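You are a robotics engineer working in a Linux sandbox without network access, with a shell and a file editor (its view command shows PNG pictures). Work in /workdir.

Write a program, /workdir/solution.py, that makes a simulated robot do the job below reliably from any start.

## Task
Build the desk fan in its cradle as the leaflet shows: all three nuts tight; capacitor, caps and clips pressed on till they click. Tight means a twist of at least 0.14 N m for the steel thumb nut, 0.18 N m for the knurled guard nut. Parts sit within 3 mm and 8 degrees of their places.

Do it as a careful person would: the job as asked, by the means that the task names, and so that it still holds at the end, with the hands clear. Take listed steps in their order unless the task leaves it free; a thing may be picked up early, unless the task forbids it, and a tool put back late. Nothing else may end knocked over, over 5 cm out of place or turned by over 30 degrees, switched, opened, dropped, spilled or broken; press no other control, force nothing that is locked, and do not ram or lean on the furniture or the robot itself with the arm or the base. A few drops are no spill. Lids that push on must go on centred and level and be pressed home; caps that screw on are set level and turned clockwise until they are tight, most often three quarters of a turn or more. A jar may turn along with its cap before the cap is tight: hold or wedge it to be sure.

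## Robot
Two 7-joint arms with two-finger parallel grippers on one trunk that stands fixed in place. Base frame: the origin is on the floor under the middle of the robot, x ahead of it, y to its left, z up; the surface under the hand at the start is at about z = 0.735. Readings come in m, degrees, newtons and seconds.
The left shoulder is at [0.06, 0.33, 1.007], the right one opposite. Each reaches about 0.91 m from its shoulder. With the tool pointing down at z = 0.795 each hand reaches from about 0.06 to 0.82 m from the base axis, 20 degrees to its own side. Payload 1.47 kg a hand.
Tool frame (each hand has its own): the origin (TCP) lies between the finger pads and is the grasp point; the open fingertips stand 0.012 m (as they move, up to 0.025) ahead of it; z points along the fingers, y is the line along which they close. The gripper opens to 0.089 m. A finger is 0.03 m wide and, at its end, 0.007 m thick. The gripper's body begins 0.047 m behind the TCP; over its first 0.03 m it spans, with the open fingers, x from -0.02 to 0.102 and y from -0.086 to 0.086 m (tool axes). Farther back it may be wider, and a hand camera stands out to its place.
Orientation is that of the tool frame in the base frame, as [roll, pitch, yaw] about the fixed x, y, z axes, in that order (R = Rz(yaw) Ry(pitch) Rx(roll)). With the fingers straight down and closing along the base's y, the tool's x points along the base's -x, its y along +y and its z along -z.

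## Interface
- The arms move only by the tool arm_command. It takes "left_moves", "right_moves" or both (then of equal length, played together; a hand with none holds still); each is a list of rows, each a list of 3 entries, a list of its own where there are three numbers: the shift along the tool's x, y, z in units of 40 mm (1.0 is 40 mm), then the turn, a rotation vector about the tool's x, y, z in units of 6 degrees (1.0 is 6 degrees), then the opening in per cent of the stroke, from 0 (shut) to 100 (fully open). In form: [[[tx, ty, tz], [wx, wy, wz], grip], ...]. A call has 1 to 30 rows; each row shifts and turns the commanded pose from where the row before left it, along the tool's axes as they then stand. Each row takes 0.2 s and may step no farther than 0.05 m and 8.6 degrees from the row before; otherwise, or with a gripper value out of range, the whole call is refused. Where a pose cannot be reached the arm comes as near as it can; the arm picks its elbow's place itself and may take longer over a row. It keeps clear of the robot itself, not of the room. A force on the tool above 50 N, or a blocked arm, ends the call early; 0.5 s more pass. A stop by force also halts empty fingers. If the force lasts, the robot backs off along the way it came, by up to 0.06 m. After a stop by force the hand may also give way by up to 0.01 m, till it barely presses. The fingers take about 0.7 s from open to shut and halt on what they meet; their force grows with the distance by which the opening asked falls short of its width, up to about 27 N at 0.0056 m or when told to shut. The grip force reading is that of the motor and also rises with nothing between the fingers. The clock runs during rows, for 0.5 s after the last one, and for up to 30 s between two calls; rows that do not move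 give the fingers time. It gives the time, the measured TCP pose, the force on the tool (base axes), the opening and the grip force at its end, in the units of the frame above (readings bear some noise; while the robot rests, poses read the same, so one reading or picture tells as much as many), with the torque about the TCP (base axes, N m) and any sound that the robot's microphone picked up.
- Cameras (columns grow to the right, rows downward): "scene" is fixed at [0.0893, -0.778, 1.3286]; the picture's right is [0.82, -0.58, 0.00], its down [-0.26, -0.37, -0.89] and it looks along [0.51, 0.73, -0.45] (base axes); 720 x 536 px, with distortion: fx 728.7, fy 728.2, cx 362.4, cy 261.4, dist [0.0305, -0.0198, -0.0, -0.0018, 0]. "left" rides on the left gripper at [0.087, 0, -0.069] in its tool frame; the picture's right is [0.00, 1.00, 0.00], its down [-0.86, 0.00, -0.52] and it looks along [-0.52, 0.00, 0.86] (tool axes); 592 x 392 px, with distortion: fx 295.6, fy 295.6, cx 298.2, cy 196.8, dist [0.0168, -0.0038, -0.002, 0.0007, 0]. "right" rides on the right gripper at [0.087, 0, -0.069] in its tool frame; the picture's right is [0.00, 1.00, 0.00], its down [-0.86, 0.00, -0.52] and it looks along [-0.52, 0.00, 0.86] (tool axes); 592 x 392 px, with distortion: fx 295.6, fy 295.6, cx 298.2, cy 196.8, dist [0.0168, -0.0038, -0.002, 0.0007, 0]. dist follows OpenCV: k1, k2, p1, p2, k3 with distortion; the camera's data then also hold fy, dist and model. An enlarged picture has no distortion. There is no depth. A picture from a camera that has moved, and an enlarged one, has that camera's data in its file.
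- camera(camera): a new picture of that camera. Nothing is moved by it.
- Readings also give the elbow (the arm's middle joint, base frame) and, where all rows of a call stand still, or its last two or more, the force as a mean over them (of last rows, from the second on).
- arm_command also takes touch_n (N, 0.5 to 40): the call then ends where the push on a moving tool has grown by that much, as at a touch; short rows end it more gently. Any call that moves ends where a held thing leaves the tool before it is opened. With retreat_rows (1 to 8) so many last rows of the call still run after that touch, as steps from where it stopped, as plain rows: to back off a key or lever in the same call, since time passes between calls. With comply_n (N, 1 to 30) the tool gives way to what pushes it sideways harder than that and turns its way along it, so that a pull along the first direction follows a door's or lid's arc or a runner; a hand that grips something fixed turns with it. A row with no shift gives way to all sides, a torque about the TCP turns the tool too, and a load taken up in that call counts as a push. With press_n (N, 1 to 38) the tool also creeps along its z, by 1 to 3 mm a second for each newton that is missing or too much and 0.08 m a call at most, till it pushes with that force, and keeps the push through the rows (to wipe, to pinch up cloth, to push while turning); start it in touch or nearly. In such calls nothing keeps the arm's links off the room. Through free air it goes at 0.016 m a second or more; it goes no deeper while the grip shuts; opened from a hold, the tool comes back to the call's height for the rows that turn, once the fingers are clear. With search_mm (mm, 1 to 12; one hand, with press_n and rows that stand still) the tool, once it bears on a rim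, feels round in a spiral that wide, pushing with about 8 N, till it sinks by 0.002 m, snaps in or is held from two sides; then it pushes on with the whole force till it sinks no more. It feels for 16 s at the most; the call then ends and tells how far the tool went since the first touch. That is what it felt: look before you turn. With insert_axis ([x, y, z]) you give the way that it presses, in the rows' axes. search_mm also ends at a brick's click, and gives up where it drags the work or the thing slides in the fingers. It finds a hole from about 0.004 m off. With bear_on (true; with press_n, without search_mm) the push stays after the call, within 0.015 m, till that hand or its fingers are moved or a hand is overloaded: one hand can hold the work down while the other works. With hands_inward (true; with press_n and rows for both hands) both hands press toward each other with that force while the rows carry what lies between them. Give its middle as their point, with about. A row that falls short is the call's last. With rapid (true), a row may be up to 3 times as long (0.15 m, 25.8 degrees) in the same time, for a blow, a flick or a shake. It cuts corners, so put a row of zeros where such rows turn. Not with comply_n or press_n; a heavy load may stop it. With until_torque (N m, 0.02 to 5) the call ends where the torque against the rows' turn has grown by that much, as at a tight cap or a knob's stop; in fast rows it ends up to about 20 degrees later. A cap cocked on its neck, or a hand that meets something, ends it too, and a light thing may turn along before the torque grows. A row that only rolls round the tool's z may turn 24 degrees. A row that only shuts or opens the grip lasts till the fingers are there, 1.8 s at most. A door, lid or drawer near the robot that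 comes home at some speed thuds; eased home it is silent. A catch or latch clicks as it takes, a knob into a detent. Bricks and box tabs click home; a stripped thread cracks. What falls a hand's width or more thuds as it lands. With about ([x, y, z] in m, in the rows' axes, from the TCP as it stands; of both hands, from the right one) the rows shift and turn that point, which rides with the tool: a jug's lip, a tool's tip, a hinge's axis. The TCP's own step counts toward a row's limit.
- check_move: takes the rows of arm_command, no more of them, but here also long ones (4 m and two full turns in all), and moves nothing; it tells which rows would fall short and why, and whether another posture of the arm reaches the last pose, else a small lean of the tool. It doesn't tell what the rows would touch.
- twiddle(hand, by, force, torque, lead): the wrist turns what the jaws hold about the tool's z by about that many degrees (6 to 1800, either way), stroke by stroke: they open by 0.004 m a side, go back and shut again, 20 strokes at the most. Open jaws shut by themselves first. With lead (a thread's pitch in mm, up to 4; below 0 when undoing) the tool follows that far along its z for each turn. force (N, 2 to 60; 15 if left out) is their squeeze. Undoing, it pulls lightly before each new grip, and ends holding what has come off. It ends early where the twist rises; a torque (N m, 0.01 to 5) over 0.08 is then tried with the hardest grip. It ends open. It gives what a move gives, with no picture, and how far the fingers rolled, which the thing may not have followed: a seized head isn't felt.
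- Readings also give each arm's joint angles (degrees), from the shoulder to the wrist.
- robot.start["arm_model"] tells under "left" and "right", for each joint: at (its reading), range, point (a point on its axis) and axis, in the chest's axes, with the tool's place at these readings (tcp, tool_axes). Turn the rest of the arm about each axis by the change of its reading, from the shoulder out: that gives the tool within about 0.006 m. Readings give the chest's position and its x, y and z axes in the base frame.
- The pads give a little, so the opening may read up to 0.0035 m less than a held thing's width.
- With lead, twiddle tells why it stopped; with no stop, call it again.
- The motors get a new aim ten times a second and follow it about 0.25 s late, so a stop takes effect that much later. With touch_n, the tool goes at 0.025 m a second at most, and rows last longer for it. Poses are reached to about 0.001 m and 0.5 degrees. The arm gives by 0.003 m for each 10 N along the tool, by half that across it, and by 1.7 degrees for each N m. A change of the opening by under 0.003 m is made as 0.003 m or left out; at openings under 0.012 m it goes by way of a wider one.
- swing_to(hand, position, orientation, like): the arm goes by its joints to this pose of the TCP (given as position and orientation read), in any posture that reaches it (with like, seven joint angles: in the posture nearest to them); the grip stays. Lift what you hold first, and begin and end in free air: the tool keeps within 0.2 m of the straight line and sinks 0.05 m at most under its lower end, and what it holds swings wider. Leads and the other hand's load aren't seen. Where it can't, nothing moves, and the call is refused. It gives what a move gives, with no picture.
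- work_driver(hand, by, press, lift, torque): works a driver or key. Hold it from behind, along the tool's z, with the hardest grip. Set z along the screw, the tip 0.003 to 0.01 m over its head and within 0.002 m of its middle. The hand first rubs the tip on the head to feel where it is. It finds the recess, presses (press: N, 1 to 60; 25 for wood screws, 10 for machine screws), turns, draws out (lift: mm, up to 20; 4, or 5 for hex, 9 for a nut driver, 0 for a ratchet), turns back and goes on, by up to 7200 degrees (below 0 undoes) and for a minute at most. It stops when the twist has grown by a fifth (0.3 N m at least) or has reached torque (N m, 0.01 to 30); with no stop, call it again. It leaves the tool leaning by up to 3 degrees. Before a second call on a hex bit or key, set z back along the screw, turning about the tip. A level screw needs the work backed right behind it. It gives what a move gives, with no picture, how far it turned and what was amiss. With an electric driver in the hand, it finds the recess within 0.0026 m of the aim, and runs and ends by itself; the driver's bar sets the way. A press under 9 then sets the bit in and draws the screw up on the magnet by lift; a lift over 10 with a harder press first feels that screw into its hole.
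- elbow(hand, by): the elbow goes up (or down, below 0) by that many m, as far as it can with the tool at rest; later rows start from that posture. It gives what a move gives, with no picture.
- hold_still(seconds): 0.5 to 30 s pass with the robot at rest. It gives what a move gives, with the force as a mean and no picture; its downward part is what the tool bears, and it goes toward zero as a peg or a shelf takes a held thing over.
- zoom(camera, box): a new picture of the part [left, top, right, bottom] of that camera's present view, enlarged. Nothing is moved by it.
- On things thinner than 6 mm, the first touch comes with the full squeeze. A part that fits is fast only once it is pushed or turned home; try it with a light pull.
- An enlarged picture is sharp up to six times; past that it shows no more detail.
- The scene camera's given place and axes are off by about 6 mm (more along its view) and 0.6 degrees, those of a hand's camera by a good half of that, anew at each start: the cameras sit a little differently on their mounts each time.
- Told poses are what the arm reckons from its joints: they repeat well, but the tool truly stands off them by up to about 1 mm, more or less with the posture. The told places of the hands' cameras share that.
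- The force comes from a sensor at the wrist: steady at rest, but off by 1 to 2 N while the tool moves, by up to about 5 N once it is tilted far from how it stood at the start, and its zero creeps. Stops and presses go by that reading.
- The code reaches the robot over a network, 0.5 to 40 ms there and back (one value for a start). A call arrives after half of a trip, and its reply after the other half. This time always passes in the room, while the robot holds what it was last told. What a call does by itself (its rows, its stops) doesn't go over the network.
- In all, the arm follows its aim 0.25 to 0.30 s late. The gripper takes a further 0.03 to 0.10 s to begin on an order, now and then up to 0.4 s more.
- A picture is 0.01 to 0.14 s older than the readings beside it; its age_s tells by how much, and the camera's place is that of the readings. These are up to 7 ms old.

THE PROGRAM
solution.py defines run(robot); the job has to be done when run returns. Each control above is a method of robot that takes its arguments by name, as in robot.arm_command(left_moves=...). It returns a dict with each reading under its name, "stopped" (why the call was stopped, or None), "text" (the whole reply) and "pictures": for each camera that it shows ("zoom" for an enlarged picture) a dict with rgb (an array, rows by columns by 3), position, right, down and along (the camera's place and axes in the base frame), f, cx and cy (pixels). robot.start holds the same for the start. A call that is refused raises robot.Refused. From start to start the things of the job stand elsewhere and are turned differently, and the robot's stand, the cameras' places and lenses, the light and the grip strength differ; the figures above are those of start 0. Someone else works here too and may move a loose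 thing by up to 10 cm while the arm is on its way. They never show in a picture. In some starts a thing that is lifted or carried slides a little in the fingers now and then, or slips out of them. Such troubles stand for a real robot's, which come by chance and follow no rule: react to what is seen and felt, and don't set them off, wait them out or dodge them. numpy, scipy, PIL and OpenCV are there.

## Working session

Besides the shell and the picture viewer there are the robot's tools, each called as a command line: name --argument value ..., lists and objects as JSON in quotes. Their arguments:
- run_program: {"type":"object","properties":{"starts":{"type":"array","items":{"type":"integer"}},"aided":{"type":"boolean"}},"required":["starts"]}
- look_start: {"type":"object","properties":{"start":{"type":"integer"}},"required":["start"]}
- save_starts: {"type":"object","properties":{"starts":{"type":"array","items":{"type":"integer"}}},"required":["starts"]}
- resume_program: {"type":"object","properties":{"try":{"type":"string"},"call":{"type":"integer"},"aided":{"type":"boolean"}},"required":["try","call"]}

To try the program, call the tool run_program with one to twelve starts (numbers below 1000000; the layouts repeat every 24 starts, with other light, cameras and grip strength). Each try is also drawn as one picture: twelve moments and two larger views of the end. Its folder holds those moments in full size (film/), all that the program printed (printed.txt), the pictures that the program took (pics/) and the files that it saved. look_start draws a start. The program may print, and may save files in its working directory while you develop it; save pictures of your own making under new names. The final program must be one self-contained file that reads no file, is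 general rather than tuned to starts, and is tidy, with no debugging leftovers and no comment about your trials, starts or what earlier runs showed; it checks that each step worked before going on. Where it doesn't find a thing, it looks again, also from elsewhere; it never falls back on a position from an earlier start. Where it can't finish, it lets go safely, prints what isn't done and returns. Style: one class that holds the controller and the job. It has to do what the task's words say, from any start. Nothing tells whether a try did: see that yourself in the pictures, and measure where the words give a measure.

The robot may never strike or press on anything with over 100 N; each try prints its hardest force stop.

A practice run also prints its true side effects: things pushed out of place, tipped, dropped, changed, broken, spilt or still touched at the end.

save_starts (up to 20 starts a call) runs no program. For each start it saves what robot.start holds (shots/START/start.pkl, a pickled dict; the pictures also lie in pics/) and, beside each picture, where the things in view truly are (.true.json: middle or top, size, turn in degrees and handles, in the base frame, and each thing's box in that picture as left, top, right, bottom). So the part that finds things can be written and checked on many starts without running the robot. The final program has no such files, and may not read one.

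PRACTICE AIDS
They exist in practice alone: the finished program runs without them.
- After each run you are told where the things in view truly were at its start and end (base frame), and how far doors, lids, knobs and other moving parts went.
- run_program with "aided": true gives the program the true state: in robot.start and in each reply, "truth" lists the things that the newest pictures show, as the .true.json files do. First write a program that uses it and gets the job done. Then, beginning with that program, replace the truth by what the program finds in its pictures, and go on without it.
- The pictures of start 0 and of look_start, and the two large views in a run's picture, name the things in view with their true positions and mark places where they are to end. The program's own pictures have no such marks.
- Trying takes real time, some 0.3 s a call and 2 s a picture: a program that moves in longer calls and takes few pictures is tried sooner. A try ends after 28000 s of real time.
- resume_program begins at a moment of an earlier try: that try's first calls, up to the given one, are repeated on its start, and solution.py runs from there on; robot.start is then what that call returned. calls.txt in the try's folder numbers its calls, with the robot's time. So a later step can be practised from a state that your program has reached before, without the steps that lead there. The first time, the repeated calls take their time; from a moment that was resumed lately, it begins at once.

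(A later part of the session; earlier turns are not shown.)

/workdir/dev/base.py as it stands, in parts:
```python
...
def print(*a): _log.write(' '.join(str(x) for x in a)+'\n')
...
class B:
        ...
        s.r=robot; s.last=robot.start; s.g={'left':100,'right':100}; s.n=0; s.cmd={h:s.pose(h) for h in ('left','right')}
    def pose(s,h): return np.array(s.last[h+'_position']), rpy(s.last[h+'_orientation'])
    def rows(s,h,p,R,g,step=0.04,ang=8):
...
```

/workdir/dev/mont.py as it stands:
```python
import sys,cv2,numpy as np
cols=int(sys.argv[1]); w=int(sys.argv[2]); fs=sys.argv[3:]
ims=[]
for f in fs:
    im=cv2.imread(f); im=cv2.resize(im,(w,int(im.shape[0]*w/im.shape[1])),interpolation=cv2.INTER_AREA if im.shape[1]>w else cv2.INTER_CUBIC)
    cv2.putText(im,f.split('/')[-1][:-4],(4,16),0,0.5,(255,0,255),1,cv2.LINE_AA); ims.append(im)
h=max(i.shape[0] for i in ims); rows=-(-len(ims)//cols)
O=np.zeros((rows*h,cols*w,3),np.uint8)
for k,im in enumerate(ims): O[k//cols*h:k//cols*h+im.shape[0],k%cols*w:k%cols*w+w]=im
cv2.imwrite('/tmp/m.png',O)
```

View /tmp/m.png

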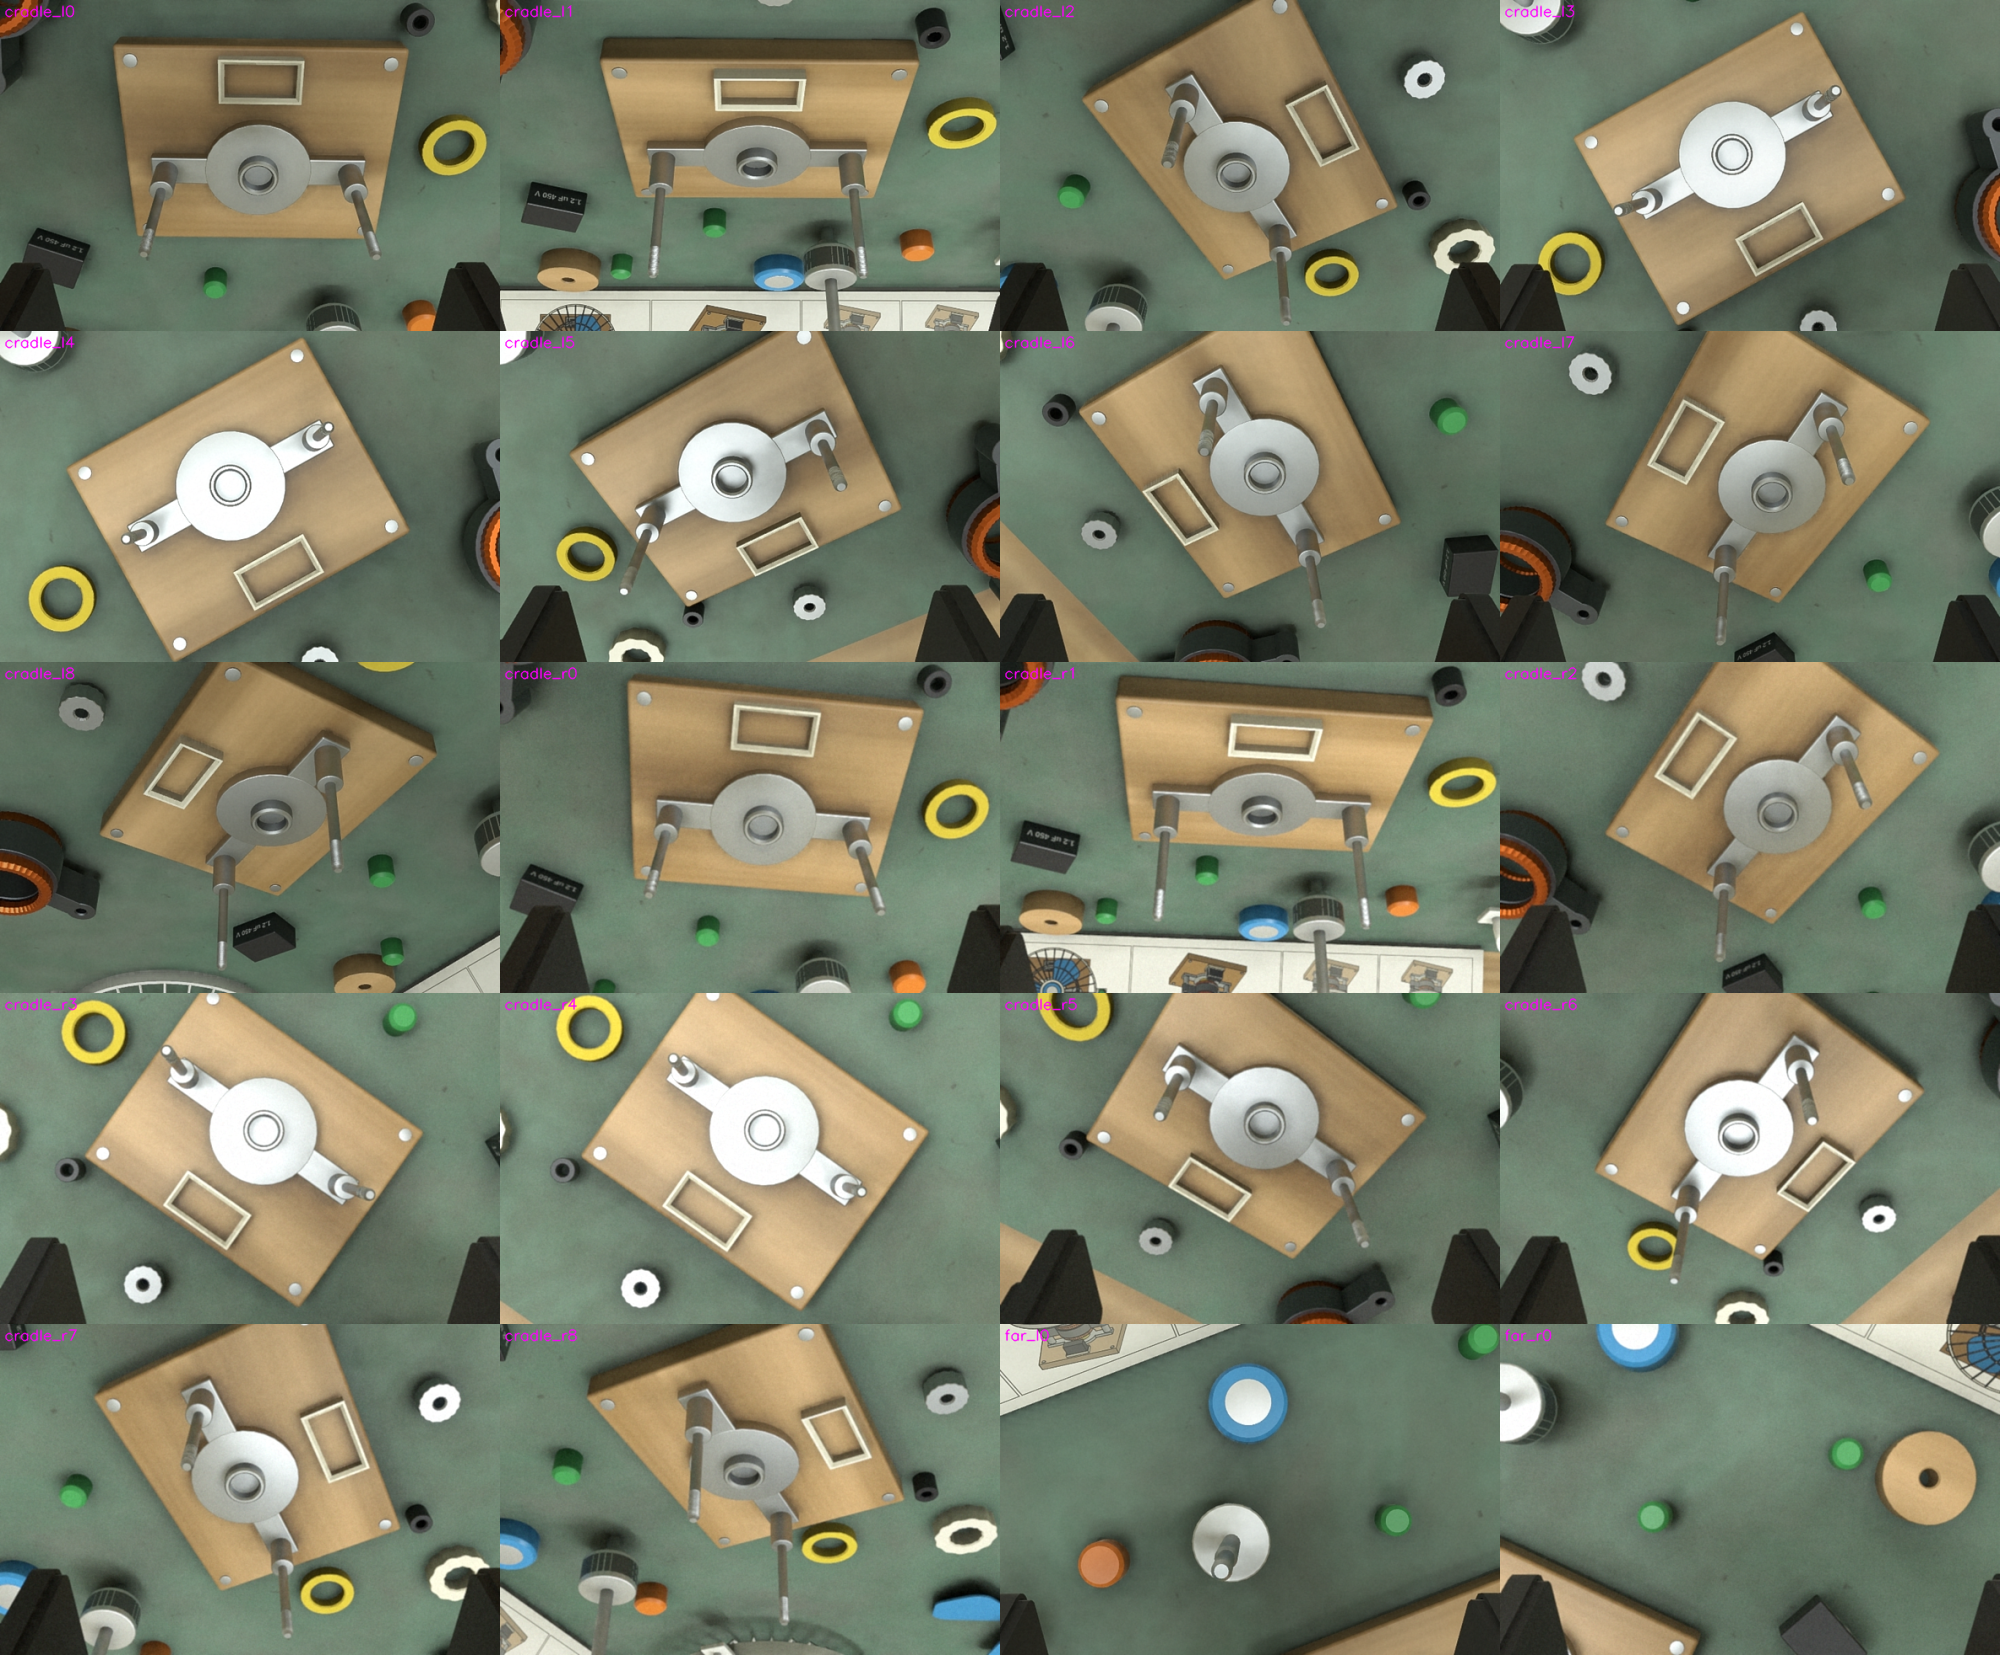

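```bash
cd /workdir; d=runs/006_start1; python3 dev/mont.py 4 500 $d/{motor_rotor,rear_fan_guard,fan_propeller,motor_end_bell,knurled_guard_nut,steel_thumb_nut}_*.png; head -30 $d/log.txt | cut -c1-170 | awk 'NR<=2 || NR%4==0'; grep left $d/log.txt | head -12 | sed 's/err.*None//'
```

```text
dict_keys(['bronze bush', 'oil wick ring', 'motor stator', 'motor rotor', 'thrust collar', 'spacer sleeve', 'motor end bell', 'rear fan guard', 'fan propeller', 'front fa
go left [0.36 0.42 1.05] turn -107 str 0.375 err [ 0.1 -0.5 -0.1] [ 0.   0.2 -0.2] None [6.7, -34.5, -17.6, 132.7, -9.8, 80.7, -96.2]
go right [0.543 0.037 0.907] turn 148 str 0.55 err [-0.1  0.2 -0.7] [-0.  -0.2 -0.3] None [53.3, 30.8, -20.7, 87.1, 11.5, 64.0, -155.4]
go right [0.549 0.018 1.016] turn 0 str 0.446 err [-0.2 -0.5  0.3] [-0.1  0.  -0.1] None [91.4, 7.2, -57.4, 116.4, 11.8, 29.1, -8.3]
go right [ 0.511 -0.112  0.955] turn -133 str 0.399 err [-0.1 -0.   0.5] [-0.1  0.1  0. ] None [110.6, 27.7, -98.4, 123.4, 52.4, 59.0, 101.0]
go right [ 0.426 -0.189  0.889] turn -128 str 0.261 err [-0.2 -0.3  1.6] [ 0.1 -0.2 -0.4] None [121.4, 48.5, -113.7, 149.6, 76.6, 67.0, 79.5]
go right [ 0.348 -0.306  0.89 ] turn -118 str 0.175 err [ 1.4 -1.5  0.6] [-0.1 -0.2 -0.5] None [107.7, 76.6, -125.6, 165.2, 76.3, 93.6, 71.0]
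go right [ 0.57  -0.325  0.89 ] turn -134 str 0.369 err [ 0.2 -0.1  0.2] [-0.1 -0.  -0.2] None [72.0, 73.6, -101.0, 127.1, 95.4, 90.7, 85.2]
go right [ 0.439 -0.094  0.888] turn -130 str 0.311 err [-1.2 -0.7 -0.1] [-0.1 -0.2 -0.4] None [54.0, -7.9, -26.2, 145.2, 31.6, 27.0, 109.0]
go left [0.36 0.42 1.05] turn -107 str 0.375  [6.7, -34.5, -17.6, 132.7, -9.8, 80.7, -96.2]
go left [0.543 0.039 0.907] turn -148 str 0.509  [32.4, 20.9, -1.6, 100.0, 0.9, 59.1, -148.7]
go left [0.439 0.038 0.912] turn -132 str 0.346  [41.7, -4.0, 0.2, 137.4, -32.6, 31.9, -111.7]
go left [0.562 0.008 0.907] turn -86 str 0.541  [35.3, 27.5, -3.2, 90.0, 1.7, 62.7, -87.3]
go left [0.546 0.059 0.906] turn 0 str 0.371  [47.5, 6.8, -17.6, 133.4, 8.6, 9.3, -6.3]
go left [0.546 0.059 1.016] turn 0 str 0.407  [48.1, -4.2, -18.8, 125.5, -2.6, 27.6, 2.0]
go left [0.594 0.032 0.891] turn 0 str 0.529  [45.1, 28.7, -19.3, 93.8, 11.3, 54.3, -6.7]
go left [0.598 0.072 0.907] turn 86 str 0.541  [53.7, 31.8, -35.8, 90.0, 20.0, 64.5, 74.3]
go left [0.561 0.072 0.907] turn 148 str 0.509  [67.6, 29.2, -48.6, 98.9, 24.4, 63.0, 132.1]
go left [0.494 0.183 0.955] turn 132 str 0.362  [70.2, -18.3, -54.3, 135.6, -1.6, 40.6, 137.4]
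go left [0.339 0.226 0.897] turn 0 str 0.122  [49.8, -66.8, -45.8, 178.0, -66.7, 42.3, 40.8]
go left [0.414 0.259 0.89 ] turn 58 str 0.324  [72.2, -26.6, -60.8, 142.7, -22.6, 55.5, 78.0]
```

View /tmp/m.png

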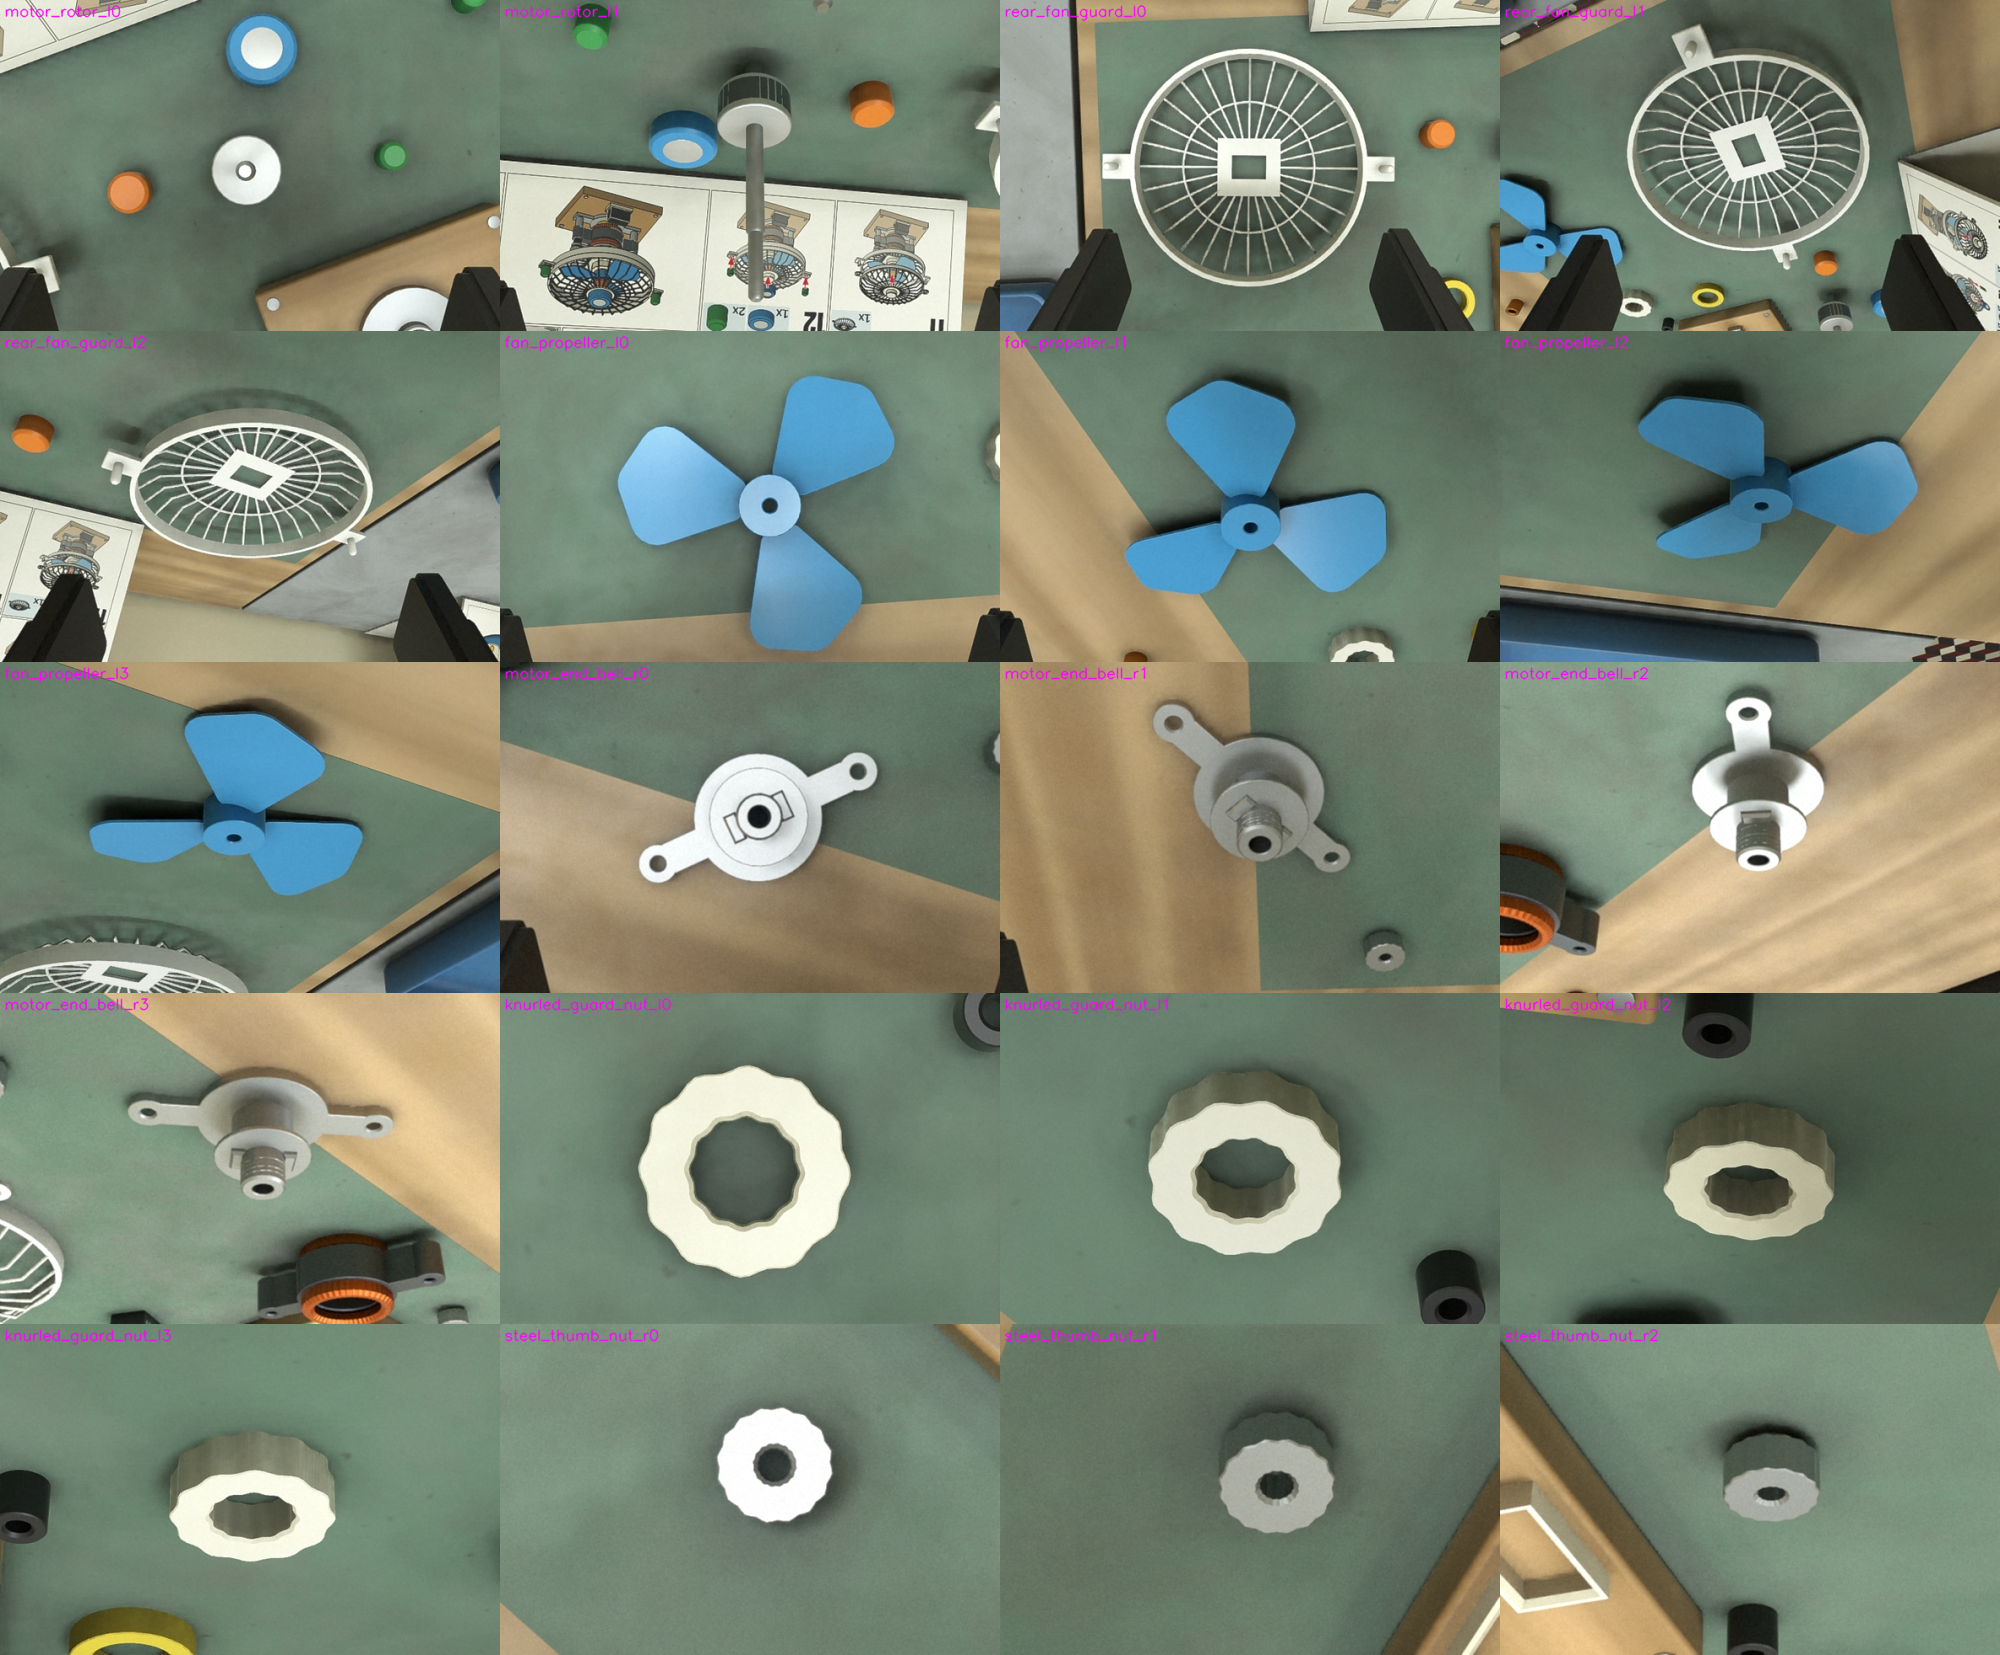

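```bash
mkdir -p /workdir/src; cd /workdir; cat > src/a_head.py <<'E'
"""Builds the desk fan in its cradle with two arms and their hand cameras.

Every part is found by colour, measured by fitting the edges of a small solid model to
enlarged pictures, measured again in the fingers, and set on its seat by feel.
Shapes are written in mm; everything else is in m, degrees and N.
"""
import cv2
import numpy as np
from scipy.spatial.transform import Rotation

MM = 0.001
UP = np.array([0.0, 0.0, 1.0])


# ---------------------------------------------------------------- frames

def frame(position=(0, 0, 0), axes=np.eye(3)):
    """A 4 x 4 pose."""
    pose = np.eye(4)
    pose[:3, :3], pose[:3, 3] = axes, position
    return pose


def turn(vector):
    """The matrix of a rotation vector in degrees."""
    return Rotation.from_rotvec(vector, degrees=True).as_matrix()


def rotation_vector(axes):
    return Rotation.from_matrix(axes[:3, :3]).as_rotvec(degrees=True)


def upright(position, yaw=0.0):
    return frame(position, turn(yaw * UP))


def inverse(pose):
    return frame(-pose[:3, 3] @ pose[:3, :3], pose[:3, :3].T)


def apply(pose, points):
    return np.asarray(points, float) @ pose[:3, :3].T + pose[:3, 3]


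def shifted(pose, by):
    return frame(pose[:3, 3] + by, pose[:3, :3])


def wrap(angle, period=360.0):
    return (angle + period / 2) % period - period / 2


def bearing(vector):
    return np.degrees(np.arctan2(vector[1], vector[0]))


def heading(angle):
    return turn(angle * UP)[:, 0]


def lean(axis, towards=UP):
    """The shortest rotation vector that takes `towards` to `axis`."""
    normal = np.cross(towards, axis)
    size = np.linalg.norm(normal)
    if size < 1e-9:
        return np.zeros(3) if axis @ towards > 0 else np.array([180.0, 0, 0])
    return normal / size * np.degrees(np.arctan2(size, axis @ towards))


def slant(pose):
    """The angle between a pose's z axis and the vertical."""
    return np.degrees(np.arccos(np.clip(pose[2, 2], -1, 1)))


E
cat > src/b_shape.py <<'E'
# ---------------------------------------------------------------- solid models

def lathe(profile, bore=0.0, bevel=0.0, at=(0, 0)):
    """A turned piece from its (radius, height) outline, with a bore bevelled at both ends."""
    low, high = profile[0][1], profile[-1][1]
    circles = list(profile)
    if bore:
        circles += [(bore, high - bevel), (bore, low + bevel)]
        circles += [(bore + bevel, high), (bore + bevel, low)] if bevel else []
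    points, tangents, walls, tubes = [], [], [], []
    for radius, z in circles:
        angle = np.linspace(0, 2 * np.pi, int(24 + 2.13 * radius), endpoint=False)
        cos, sin = np.cos(angle), np.sin(angle)
        points.append(np.c_[at[0] + radius * cos, at[1] + radius * sin, z + 0 * angle])
        tangents.append(np.c_[-sin, cos, 0 * angle])
    for (r0, z0), (r1, z1) in zip(profile, profile[1:]):
        if z1 > z0:
            tubes.append((*at, bore, min(r0, r1), z0, z1))
        if z1 - z0 > 2.9 and r0 == r1:
            count = int(3.3 + (z1 - z0) / 2.53)
            walls += [(*at, r0, z) for z in np.linspace(z0, z1, count + 2)[1:-1]]
    return dict(points=np.vstack(points), tangents=np.vstack(tangents), walls=walls, tubes=tubes)


def wire(corners):
    """A closed line of edges that hides nothing."""
    corners = np.array(corners, float)
    return lines(zip(corners, np.roll(corners, -1, 0)))


def lines(ends):
    points, tangents = [], []
    for start, end in ends:
        step = np.subtract(end, start)
        count = int(2.1 + np.linalg.norm(step) / 2.53)
        points.append(start + np.outer((np.arange(count) + 0.5) / count, step))
        tangents.append(np.tile(step / np.linalg.norm(step), (count, 1)))
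    return dict(points=np.vstack(points), tangents=np.vstack(tangents))


def rectangle(x0, x1, y0, y1, z):
    return [(x0, y0, z), (x1, y0, z), (x1, y1, z), (x0, y1, z)]


def block(x0, x1, y0, y1, z0, z1):
    low, high = (rectangle(x0, x1, y0, y1, z) for z in (z0, z1))
    ends = [(ring[k], ring[k - 1]) for ring in (low, high) for k in range(4)]
    return dict(lines(ends + list(zip(low, high))), boxes=[(x0, y0, z0, x1, y1, z1)])


def solid(*pieces):
    """Joins pieces into one shape in m, without the edges that lie buried in another piece."""
    shape = {}
    for key, width in (("points", 3), ("tangents", 3), ("walls", 4), ("tubes", 6), ("boxes", 6)):
        rows = np.vstack([np.reshape(piece.get(key, []), (-1, width)) for piece in pieces])
        shape[key] = rows if key == "tangents" else rows * MM
    keep = []
    for piece in pieces:
        height = piece["points"][:, 2]
        points = piece["points"] + np.outer(np.sign((height.min() + height.max()) / 2 - height), 0.05 * UP)
        buried = np.zeros(len(points), bool)
        for other in pieces:
            if other is piece:
                continue
            for x, y, bore, radius, z0, z1 in other.get("tubes", []):
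                out = np.hypot(points[:, 0] - x, points[:, 1] - y)
                buried |= (out > bore + 0.1) & (out < radius - 0.1) & (points[:, 2] > z0) & (points[:, 2] < z1)
            for box in other.get("boxes", []):
                buried |= np.all((points > box[:3]) & (points < box[3:]), axis=1)
        keep.append(~buried)
    keep = np.concatenate(keep)
    shape["points"], shape["tangents"] = shape["points"][keep], shape["tangents"][keep]
    return shape


def hidden(shape, points, eye, shrink=0.15 * MM):
    """Which points the shape hides from the eye, all in the shape's own frame."""
    ray = eye - points
    ray[np.abs(ray) < 1e-9] = 1e-9
    covered = np.zeros(len(points), bool)
    if len(shape["tubes"]):
        x, y, bore, radius, z0, z1 = shape["tubes"].T
        cuts = [(z - points[:, 2:]) / ray[:, 2:] for z in (z0 + shrink, z1 - shrink)]
        enter, leave = np.maximum(np.minimum(*cuts), 0), np.minimum(np.maximum(*cuts), 1)
        px, py, rx, ry = points[:, :1] - x, points[:, 1:2] - y, ray[:, :1], ray[:, 1:2]
        nearest = np.clip(-(px * rx + py * ry) / (rx ** 2 + ry ** 2), enter, leave)
        near, first, last = (np.hypot(px + t * rx, py + t * ry) for t in (nearest, enter, leave))
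        covered |= np.any((leave > enter) & (near < radius - shrink)
                          & (np.maximum(first, last) > bore + shrink * (bore > 0)), axis=1)
    for box in shape["boxes"]:
        cuts = (box[:3] + shrink - points) / ray, (box[3:] - shrink - points) / ray
        covered |= np.maximum(np.minimum(*cuts).max(1), 0) < np.minimum(np.maximum(*cuts).min(1), 1)
    return covered


def edges(shape, eye):
    """All edge points and their directions, with the flanks of round pieces as seen from the eye."""
    points, tangents = [shape["points"]], [shape["tangents"]]
    x, y, radius, z = shape["walls"].T
    towards = np.arctan2(eye[1] - y, eye[0] - x)
    spread = np.arccos(np.minimum(radius / np.maximum(np.hypot(eye[0] - x, eye[1] - y), 1e-9), 1))
    for angle in (towards + spread, towards - spread):
        points.append(np.c_[x + radius * np.cos(angle), y + radius * np.sin(angle), z])
        tangents.append(np.tile(UP, (len(z), 1)))
    return np.vstack(points), np.vstack(tangents)


E
cat > dev/off.py <<'E'
import sys,glob,pickle,json
for f in ['a_head','b_shape']: exec(open(f'/workdir/src/{f}.py').read())
from scipy.optimize import least_squares
np.set_printoptions(precision=2,suppress=True,linewidth=170)
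def load(f):
    d=pickle.load(open(f[:-4]+'.pkl','rb')); d['bgr']=cv2.imread(f[:-4]+'.png')
    d['told']=frame(d['position'],Rotation.from_matrix(np.c_[d['right'],d['down'],d['along']]).as_matrix())
    d['hand']=f[-6]; d['name']=f
    d['tone']=cv2.GaussianBlur(np.sqrt(d['bgr'].astype(np.float32)+4)*16,(0,0),1.0)
    return d
def campose(v,c): return v['told']@frame(np.array(c[:3])*MM,turn(c[3:6]))
def proj(v,c,P):
    q=apply(inverse(campose(v,c)),P); s=1+(c[6]/100 if len(c)>6 else 0)
    return q[...,:2]/q[...,2:]*v['f']*s+[v['cx'],v['cy']]
def ray(v,c,uv):
    T=campose(v,c); d=T[:3,:3]@np.r_[(uv[0]-v['cx'])/v['f'],(uv[1]-v['cy'])/v['f'],1]; return T[:3,3],d/np.linalg.norm(d)
def tri(obs):
    A=0;b=0
    for o,d in obs: M=np.eye(3)-np.outer(d,d); A=A+M; b=b+M@o
    return np.linalg.solve(A,b)
def peaks(v,uv,n,K):
    t=n[:,::-1]*[1,-1]; k=np.arange(-K-2,K+3); acc=0
    for o in (-2,0,2):
        g=(uv[:,None]+k[:,None]*n[:,None]+o*t[:,None]).astype(np.float32)
        acc=acc+cv2.remap(v['tone'],g[...,0],g[...,1],cv2.INTER_LINEAR,borderMode=cv2.BORDER_REPLICATE)/3
    g=np.linalg.norm(acc[:,2:]-acc[:,:-2],axis=2)/2
    a,b,c=g[:,:-2],g[:,1:-1],g[:,2:]
    off=np.arange(-K,K+1)+np.clip(0.5*(a-c)/np.minimum(a-2*b+c,-1e-6),-.5,.5)
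    return off,np.where((b>=a)&(b>c)&(b>2),b/(b+8),0)
def dimfit(views,build,x0,sig,sched=(12,8,5,3,2,1.5),draw=None):
    """build(x dict)->(shape,pose,{hand:cam corr}); x0,sig dicts"""
    keys=[k for k in x0 if sig.get(k,sig.get('*',0))>0]; x=dict(x0); S=np.array([sig.get(k,sig.get('*')) for k in keys])
    for s in sched:
        sh,T,C=build(x); obs=[]
        for v in views:
            c=C.get(v['name'],C.get(v['hand'])); eye=apply(inverse(T),campose(v,c)[:3,3]); P,D=edges(sh,eye)
            uv=proj(v,c,apply(T,P)); t=proj(v,c,apply(T,P+D*1e-4))-uv; L=np.linalg.norm(t,axis=1)
            ok=~hidden(sh,P,eye)&(uv>8).all(1)&(uv<np.array(v['bgr'].shape[1::-1])-8).all(1)&(L>0.25*np.percentile(L,90))
            n=(t/np.maximum(L,1e-9)[:,None])[:,::-1]*[1,-1]
            off,st=peaks(v,uv[ok],n[ok],int(2.5*s)+1); w=st*np.exp(-off**2/2/s**2); j=w.argmax(1); i=np.arange(len(j))
            obs.append((ok,eye,n[ok],uv[ok]+off[i,j][:,None]*n[ok],w[i,j]))
        def res(x):
            sh,T,C=build(x); r=[]
            for v,(ok,eye,n,tg,w) in zip(views,obs):
                P,_=edges(sh,eye)
                if len(P)!=len(ok): return None
                r.append(((proj(v,C.get(v['name'],C.get(v['hand'])),apply(T,P[ok]))-tg)*n).sum(1)*np.sqrt(w))
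            return np.concatenate(r)/3
        r=res(x); J=[]
        for k in keys:
            for e in (1e-4,-1e-4):
                r2=res({**x,k:x[k]+e})
                if r2 is not None: break
            J.append((r2-r)/e if r2 is not None else 0*r)
        J=np.array(J).T; d=np.array([x[k]-x0[k] for k in keys])
        dx=-np.linalg.solve(J.T@J+np.diag(1/S**2),J.T@r+d/S**2)
        for k,e in zip(keys,dx): x[k]+=e
    w=np.concatenate([o[4] for o in obs]); print('rms px',round(3*np.sqrt((r**2).sum()/w.sum()),2),'support',round(w.mean(),2))
    if draw:
        sh,T,C=build(x)
        for i,v in enumerate(views):
            c=C.get(v['name'],C.get(v['hand'])); eye=apply(inverse(T),campose(v,c)[:3,3]); P,D=edges(sh,eye); im=v['bgr'].copy()
            for u in proj(v,c,apply(T,P[~hidden(sh,P,eye)])): cv2.circle(im,tuple(int(a*16) for a in u),16,(255,0,255),-1,cv2.LINE_AA,4)
            cv2.imwrite(f'/tmp/{draw}{i}.png',im)
    return x
def show(x,skip=''): print(', '.join(f'{k}={v:.2f}' for k,v in x.items() if not (skip and k.startswith(skip))))
E
cat > /tmp/t.py <<'E'
exec(open('/workdir/dev/off.py').read())
V={k:load(f'/workdir/runs/006_start1/cradle_{k}.png') for k in ['l0','l1','l3','l4']}
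s=720/500; Z=np.zeros(6)
def P(**o):
    org={'l0':(0,0),'l1':(500,0),'l3':(1500,0),'l4':(0,331)}
    return tri([ray(V[k],Z,(np.array(u)-org[k])*s) for k,u in o.items()])*1000
print('tipR',P(l0=(146,254),l1=(654,274),l3=(1836,91),l4=(329,427)))
print('tipL',P(l0=(377,254),l1=(863,274),l3=(1619,211),l4=(126,540)))
print('scrNR',P(l0=(130,61),l1=(619,73),l3=(1889,194),l4=(391,526)))
print('scrNL',P(l0=(391,64),l1=(899,74),l3=(1683,308),l4=(179,644)))
print('boss',P(l0=(258,177),l1=(757,169),l3=(1732,155),l4=(230,485)))
print('postR',P(l0=(164,188),l1=(660,184),l3=(1821,102),l4=(321,433)))
print('hold1',P(l0=(219,104),l1=(715,111),l3=(1803,204),l4=(302,536)))
print('hold2',P(l0=(304,61),l1=(805,79),l3=(1754,275),l4=(255,609)))
print('corner',P(l0=(115,44),l1=(602,58),l3=(1903,198),l4=(408,531)))
print('bar',P(l0=(153,158),l1=(648,149),l3=(1829,113),l4=(333,443)))
E
python3 /tmp/t.py
```

```text
tipR [572.02   1.96 864.92]
tipL [568.66  94.95 860.85]
scrNR [510.76 -13.97 800.14]
scrNL [506.53 106.53 800.49]
boss [565.84  48.28 813.58]
postR [569.03   0.56 822.62]
hold1 [527.57  27.98 807.31]
hold2 [505.71  65.52 805.13]
corner [504.21 -20.8  796.91]
bar [561.61  -5.64 806.54]
```

```bash
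cd /workdir; cat > /tmp/t.py <<'E'
exec(open('/workdir/dev/off.py').read())
for k in ['l0','l1','l3','l4']:
    v=load(f'/workdir/runs/006_start1/cradle_{k}.png')
    print(k,v['bgr'].shape,v['f'],v['cx'],v['cy'],v['position'],v['along'],v['tool'][0],proj(v,np.zeros(6),np.array([0.581,0.149,0.743]))*500/720)
E
python3 /tmp/t.py
```

```text
l0 (393, 592, 3) 589.9 295.7 196.4 [0.46 0.04 0.98] [ 0.52  0.   -0.86] [0.54 0.04 0.91] [377.57 116.95]
l1 (393, 592, 3) 740.0 294.2 196.6 [0.33 0.04 0.94] [ 0.83  0.01 -0.56] [0.44 0.04 0.91] [383.81 100.87]
l3 (393, 592, 3) 592.9 297.6 197.4 [0.58 0.04 1.01] [-0.01 -0.   -1.  ] [0.55 0.06 0.91] [ 57.17 216.11]
l4 (393, 592, 3) 866.4 296.7 198.3 [0.58 0.04 1.12] [-0.01 -0.   -1.  ] [0.55 0.06 1.02] [ 51.01 218.88]
```

```bash
cd /workdir; cat > /tmp/t.py <<'E'
exec(open('/workdir/dev/off.py').read())
V={k:load(f'/workdir/runs/006_start1/cradle_{k}.png') for k in ['l0','l1','l3','l4']}
s=592/500; Z=np.zeros(6)
def P(**o):
    org={'l0':(0,0),'l1':(500,0),'l3':(1500,0),'l4':(0,331)}
    return tri([ray(V[k],Z,(np.array(u)-org[k])*s) for k,u in o.items()])*1000
print('tipR',P(l0=(146,254),l1=(654,274),l3=(1836,91),l4=(329,427)))
print('tipL',P(l0=(377,254),l1=(863,274),l3=(1619,211),l4=(126,540)))
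print('scrNR',P(l0=(130,61),l1=(619,73),l3=(1889,194),l4=(391,526)))
print('scrNL',P(l0=(391,64),l1=(899,74),l3=(1683,308),l4=(179,644)))
print('scrFR',P(l3=(1797,29),l4=(296,356)))
print('boss',P(l0=(258,177),l1=(757,169),l3=(1732,155),l4=(230,485)))
print('postR',P(l0=(164,188),l1=(660,184),l3=(1821,102),l4=(321,433)))
print('hold1',P(l0=(219,104),l1=(715,111),l3=(1803,204),l4=(302,536)))
print('hold2',P(l0=(304,61),l1=(805,79),l3=(1754,275),l4=(255,609)))
print('corner',P(l0=(115,44),l1=(602,58),l3=(1903,198),l4=(408,531)))
print('bar',P(l0=(153,158),l1=(648,149),l3=(1829,113),l4=(333,443)))
E
python3 /tmp/t.py
```

```text
tipR [589.41  -2.94 823.9 ]
tipL [589.12  90.36 823.18]
scrNR [533.21 -16.94 755.67]
scrNL [533.03 103.79 754.99]
scrFR [630.27 -15.66 753.09]
boss [589.19  43.46 767.  ]
postR [590.28  -4.41 775.75]
hold1 [550.91  24.29 762.14]
hold2 [530.8   62.66 760.13]
corner [526.76 -23.46 752.69]
bar [583.67 -10.19 759.12]
```

```bash
cd /workdir; cat > dev/fit_cradle.py <<'E'
exec(open('/workdir/dev/off.py').read())
V=[load(f) for f in sorted(glob.glob('/workdir/runs/006_start1/cradle_*.png'))]
def cams(x): return {h:[x[f'c{h}{i}'] for i in range(7)] for h in 'lr'}
def build(x):
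    g=type('o',(),x); 
    p=[block(g.bx0,g.bx1,-g.by,g.by,0,g.bz),
       lathe([(g.dr,g.bz),(g.dr,g.dz)]), block(-g.barx,g.barx,-g.bary,g.bary,g.bz,g.barz),
       lathe([(g.br,g.dz),(g.br,g.bt-0.8),(g.br-0.8,g.bt)],g.bb)]
    for s in (-1,1):
        p+=[lathe([(g.pr,g.barz),(g.pr,g.pz),(g.sr,g.pz),(g.sr,g.sz-2.5),(g.tr,g.sz)],at=(0,s*g.sy))]
        for sx in (g.s0,g.s1): p+=[lathe([(g.scr,g.bz+0.5)],at=(sx,s*g.scy))]
    p+=[wire(rectangle(g.hx-g.hw,g.hx+g.hw,-g.hl,g.hl,g.hz)),wire(rectangle(g.hx-g.iw,g.hx+g.iw,-g.il,g.il,g.iz))]
    return solid(*p),upright(np.array([g.X,g.Y,g.Z])*MM,g.yaw),cams(x)
x=dict(X=589.3,Y=43.5,Z=735,yaw=0,bx0=-62.5,bx1=47.5,by=67,bz=17,dr=25,dz=24,barx=6,bary=54,barz=23,br=9.5,bt=31,bb=7.3,pr=6,pz=41,sr=3,sz=88.5,tr=1.7,sy=47.3,s0=-56,s1=41,scy=60,scr=3,hx=-48.5,hw=10,hl=19.3,hz=25,iw=8.3,il=17.3,iz=24)
for h in 'lr':
    for i in range(7): x[f'c{h}{i}']=0.
sig={'*':3,'Z':0}
for h in 'lr':
    for i in range(7): sig[f'c{h}{i}']=3 if i<3 else .4 if i<6 else 0
s1={k:(v if k[0]=='c' else 0) for k,v in sig.items()}; s1.update(X=5,Y=5,yaw=1,Z=5)
x=dimfit(V,build,x,s1,sched=(14,12,10,8,6,5,4,3)); show({k:v for k,v in x.items() if s1.get(k)})
x['Z'],dz=735,x['Z']-735
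for k in ['bz','dz','barz','bt','pz','sz','hz','iz']: x[k]+=dz
x=dimfit(V,build,x,sig,sched=(5,4,3,3,2,2,1.5),draw='c'); show(x)
sig.update(cl6=1,cr6=1)
y=dimfit(V,build,x,sig,sched=(2,2,1.5)); show({k:v for k,v in y.items() if k[0]=='c'})
pickle.dump(x,open('/workdir/dev/cradle1.pkl','wb'))
E
time python3 dev/fit_cradle.py; python3 dev/mont.py 2 900 /tmp/c{0,1,12,14}.png
```

```text
rms px 1.77 support 0.53
X=589.52, Y=42.90, Z=733.41, yaw=0.19, cl0=0.25, cl1=-1.18, cl2=4.79, cl3=0.19, cl4=0.12, cl5=-0.17, cr0=-3.10, cr1=1.69, cr2=5.69, cr3=-0.37, cr4=-0.09, cr5=-0.09
rms px 1.04 support 0.47
X=589.97, Y=43.02, Z=735.00, yaw=0.10, bx0=-64.28, bx1=49.46, by=69.51, bz=15.15, dr=27.48, dz=21.60, barx=6.79, bary=55.51, barz=21.09, br=9.44, bt=27.06, bb=7.84, pr=5.83, pz=40.45, sr=2.06, sz=87.55, tr=1.25, sy=48.01, s0=-57.84, s1=42.44, scy=62.12, scr=3.06, hx=-50.10, hw=10.12, hl=20.16, hz=21.80, iw=9.65, il=17.32, iz=20.05, cl0=0.43, cl1=-1.24, cl2=-3.53, cl3=0.19, cl4=0.10, cl5=-0.11, cl6=0.00, cr0=-3.61, cr1=1.07, cr2=-2.62, cr3=-0.52, cr4=0.01, cr5=0.11, cr6=0.00
rms px 1.0 support 0.48
cl0=0.39, cl1=-1.31, cl2=-3.96, cl3=0.19, cl4=0.11, cl5=-0.04, cl6=-1.37, cr0=-3.62, cr1=0.83, cr2=-4.13, cr3=-0.58, cr4=0.00, cr5=0.18, cr6=-0.94
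real	0m8.062s
user	0m8.985s
sys	0m0.218s
```

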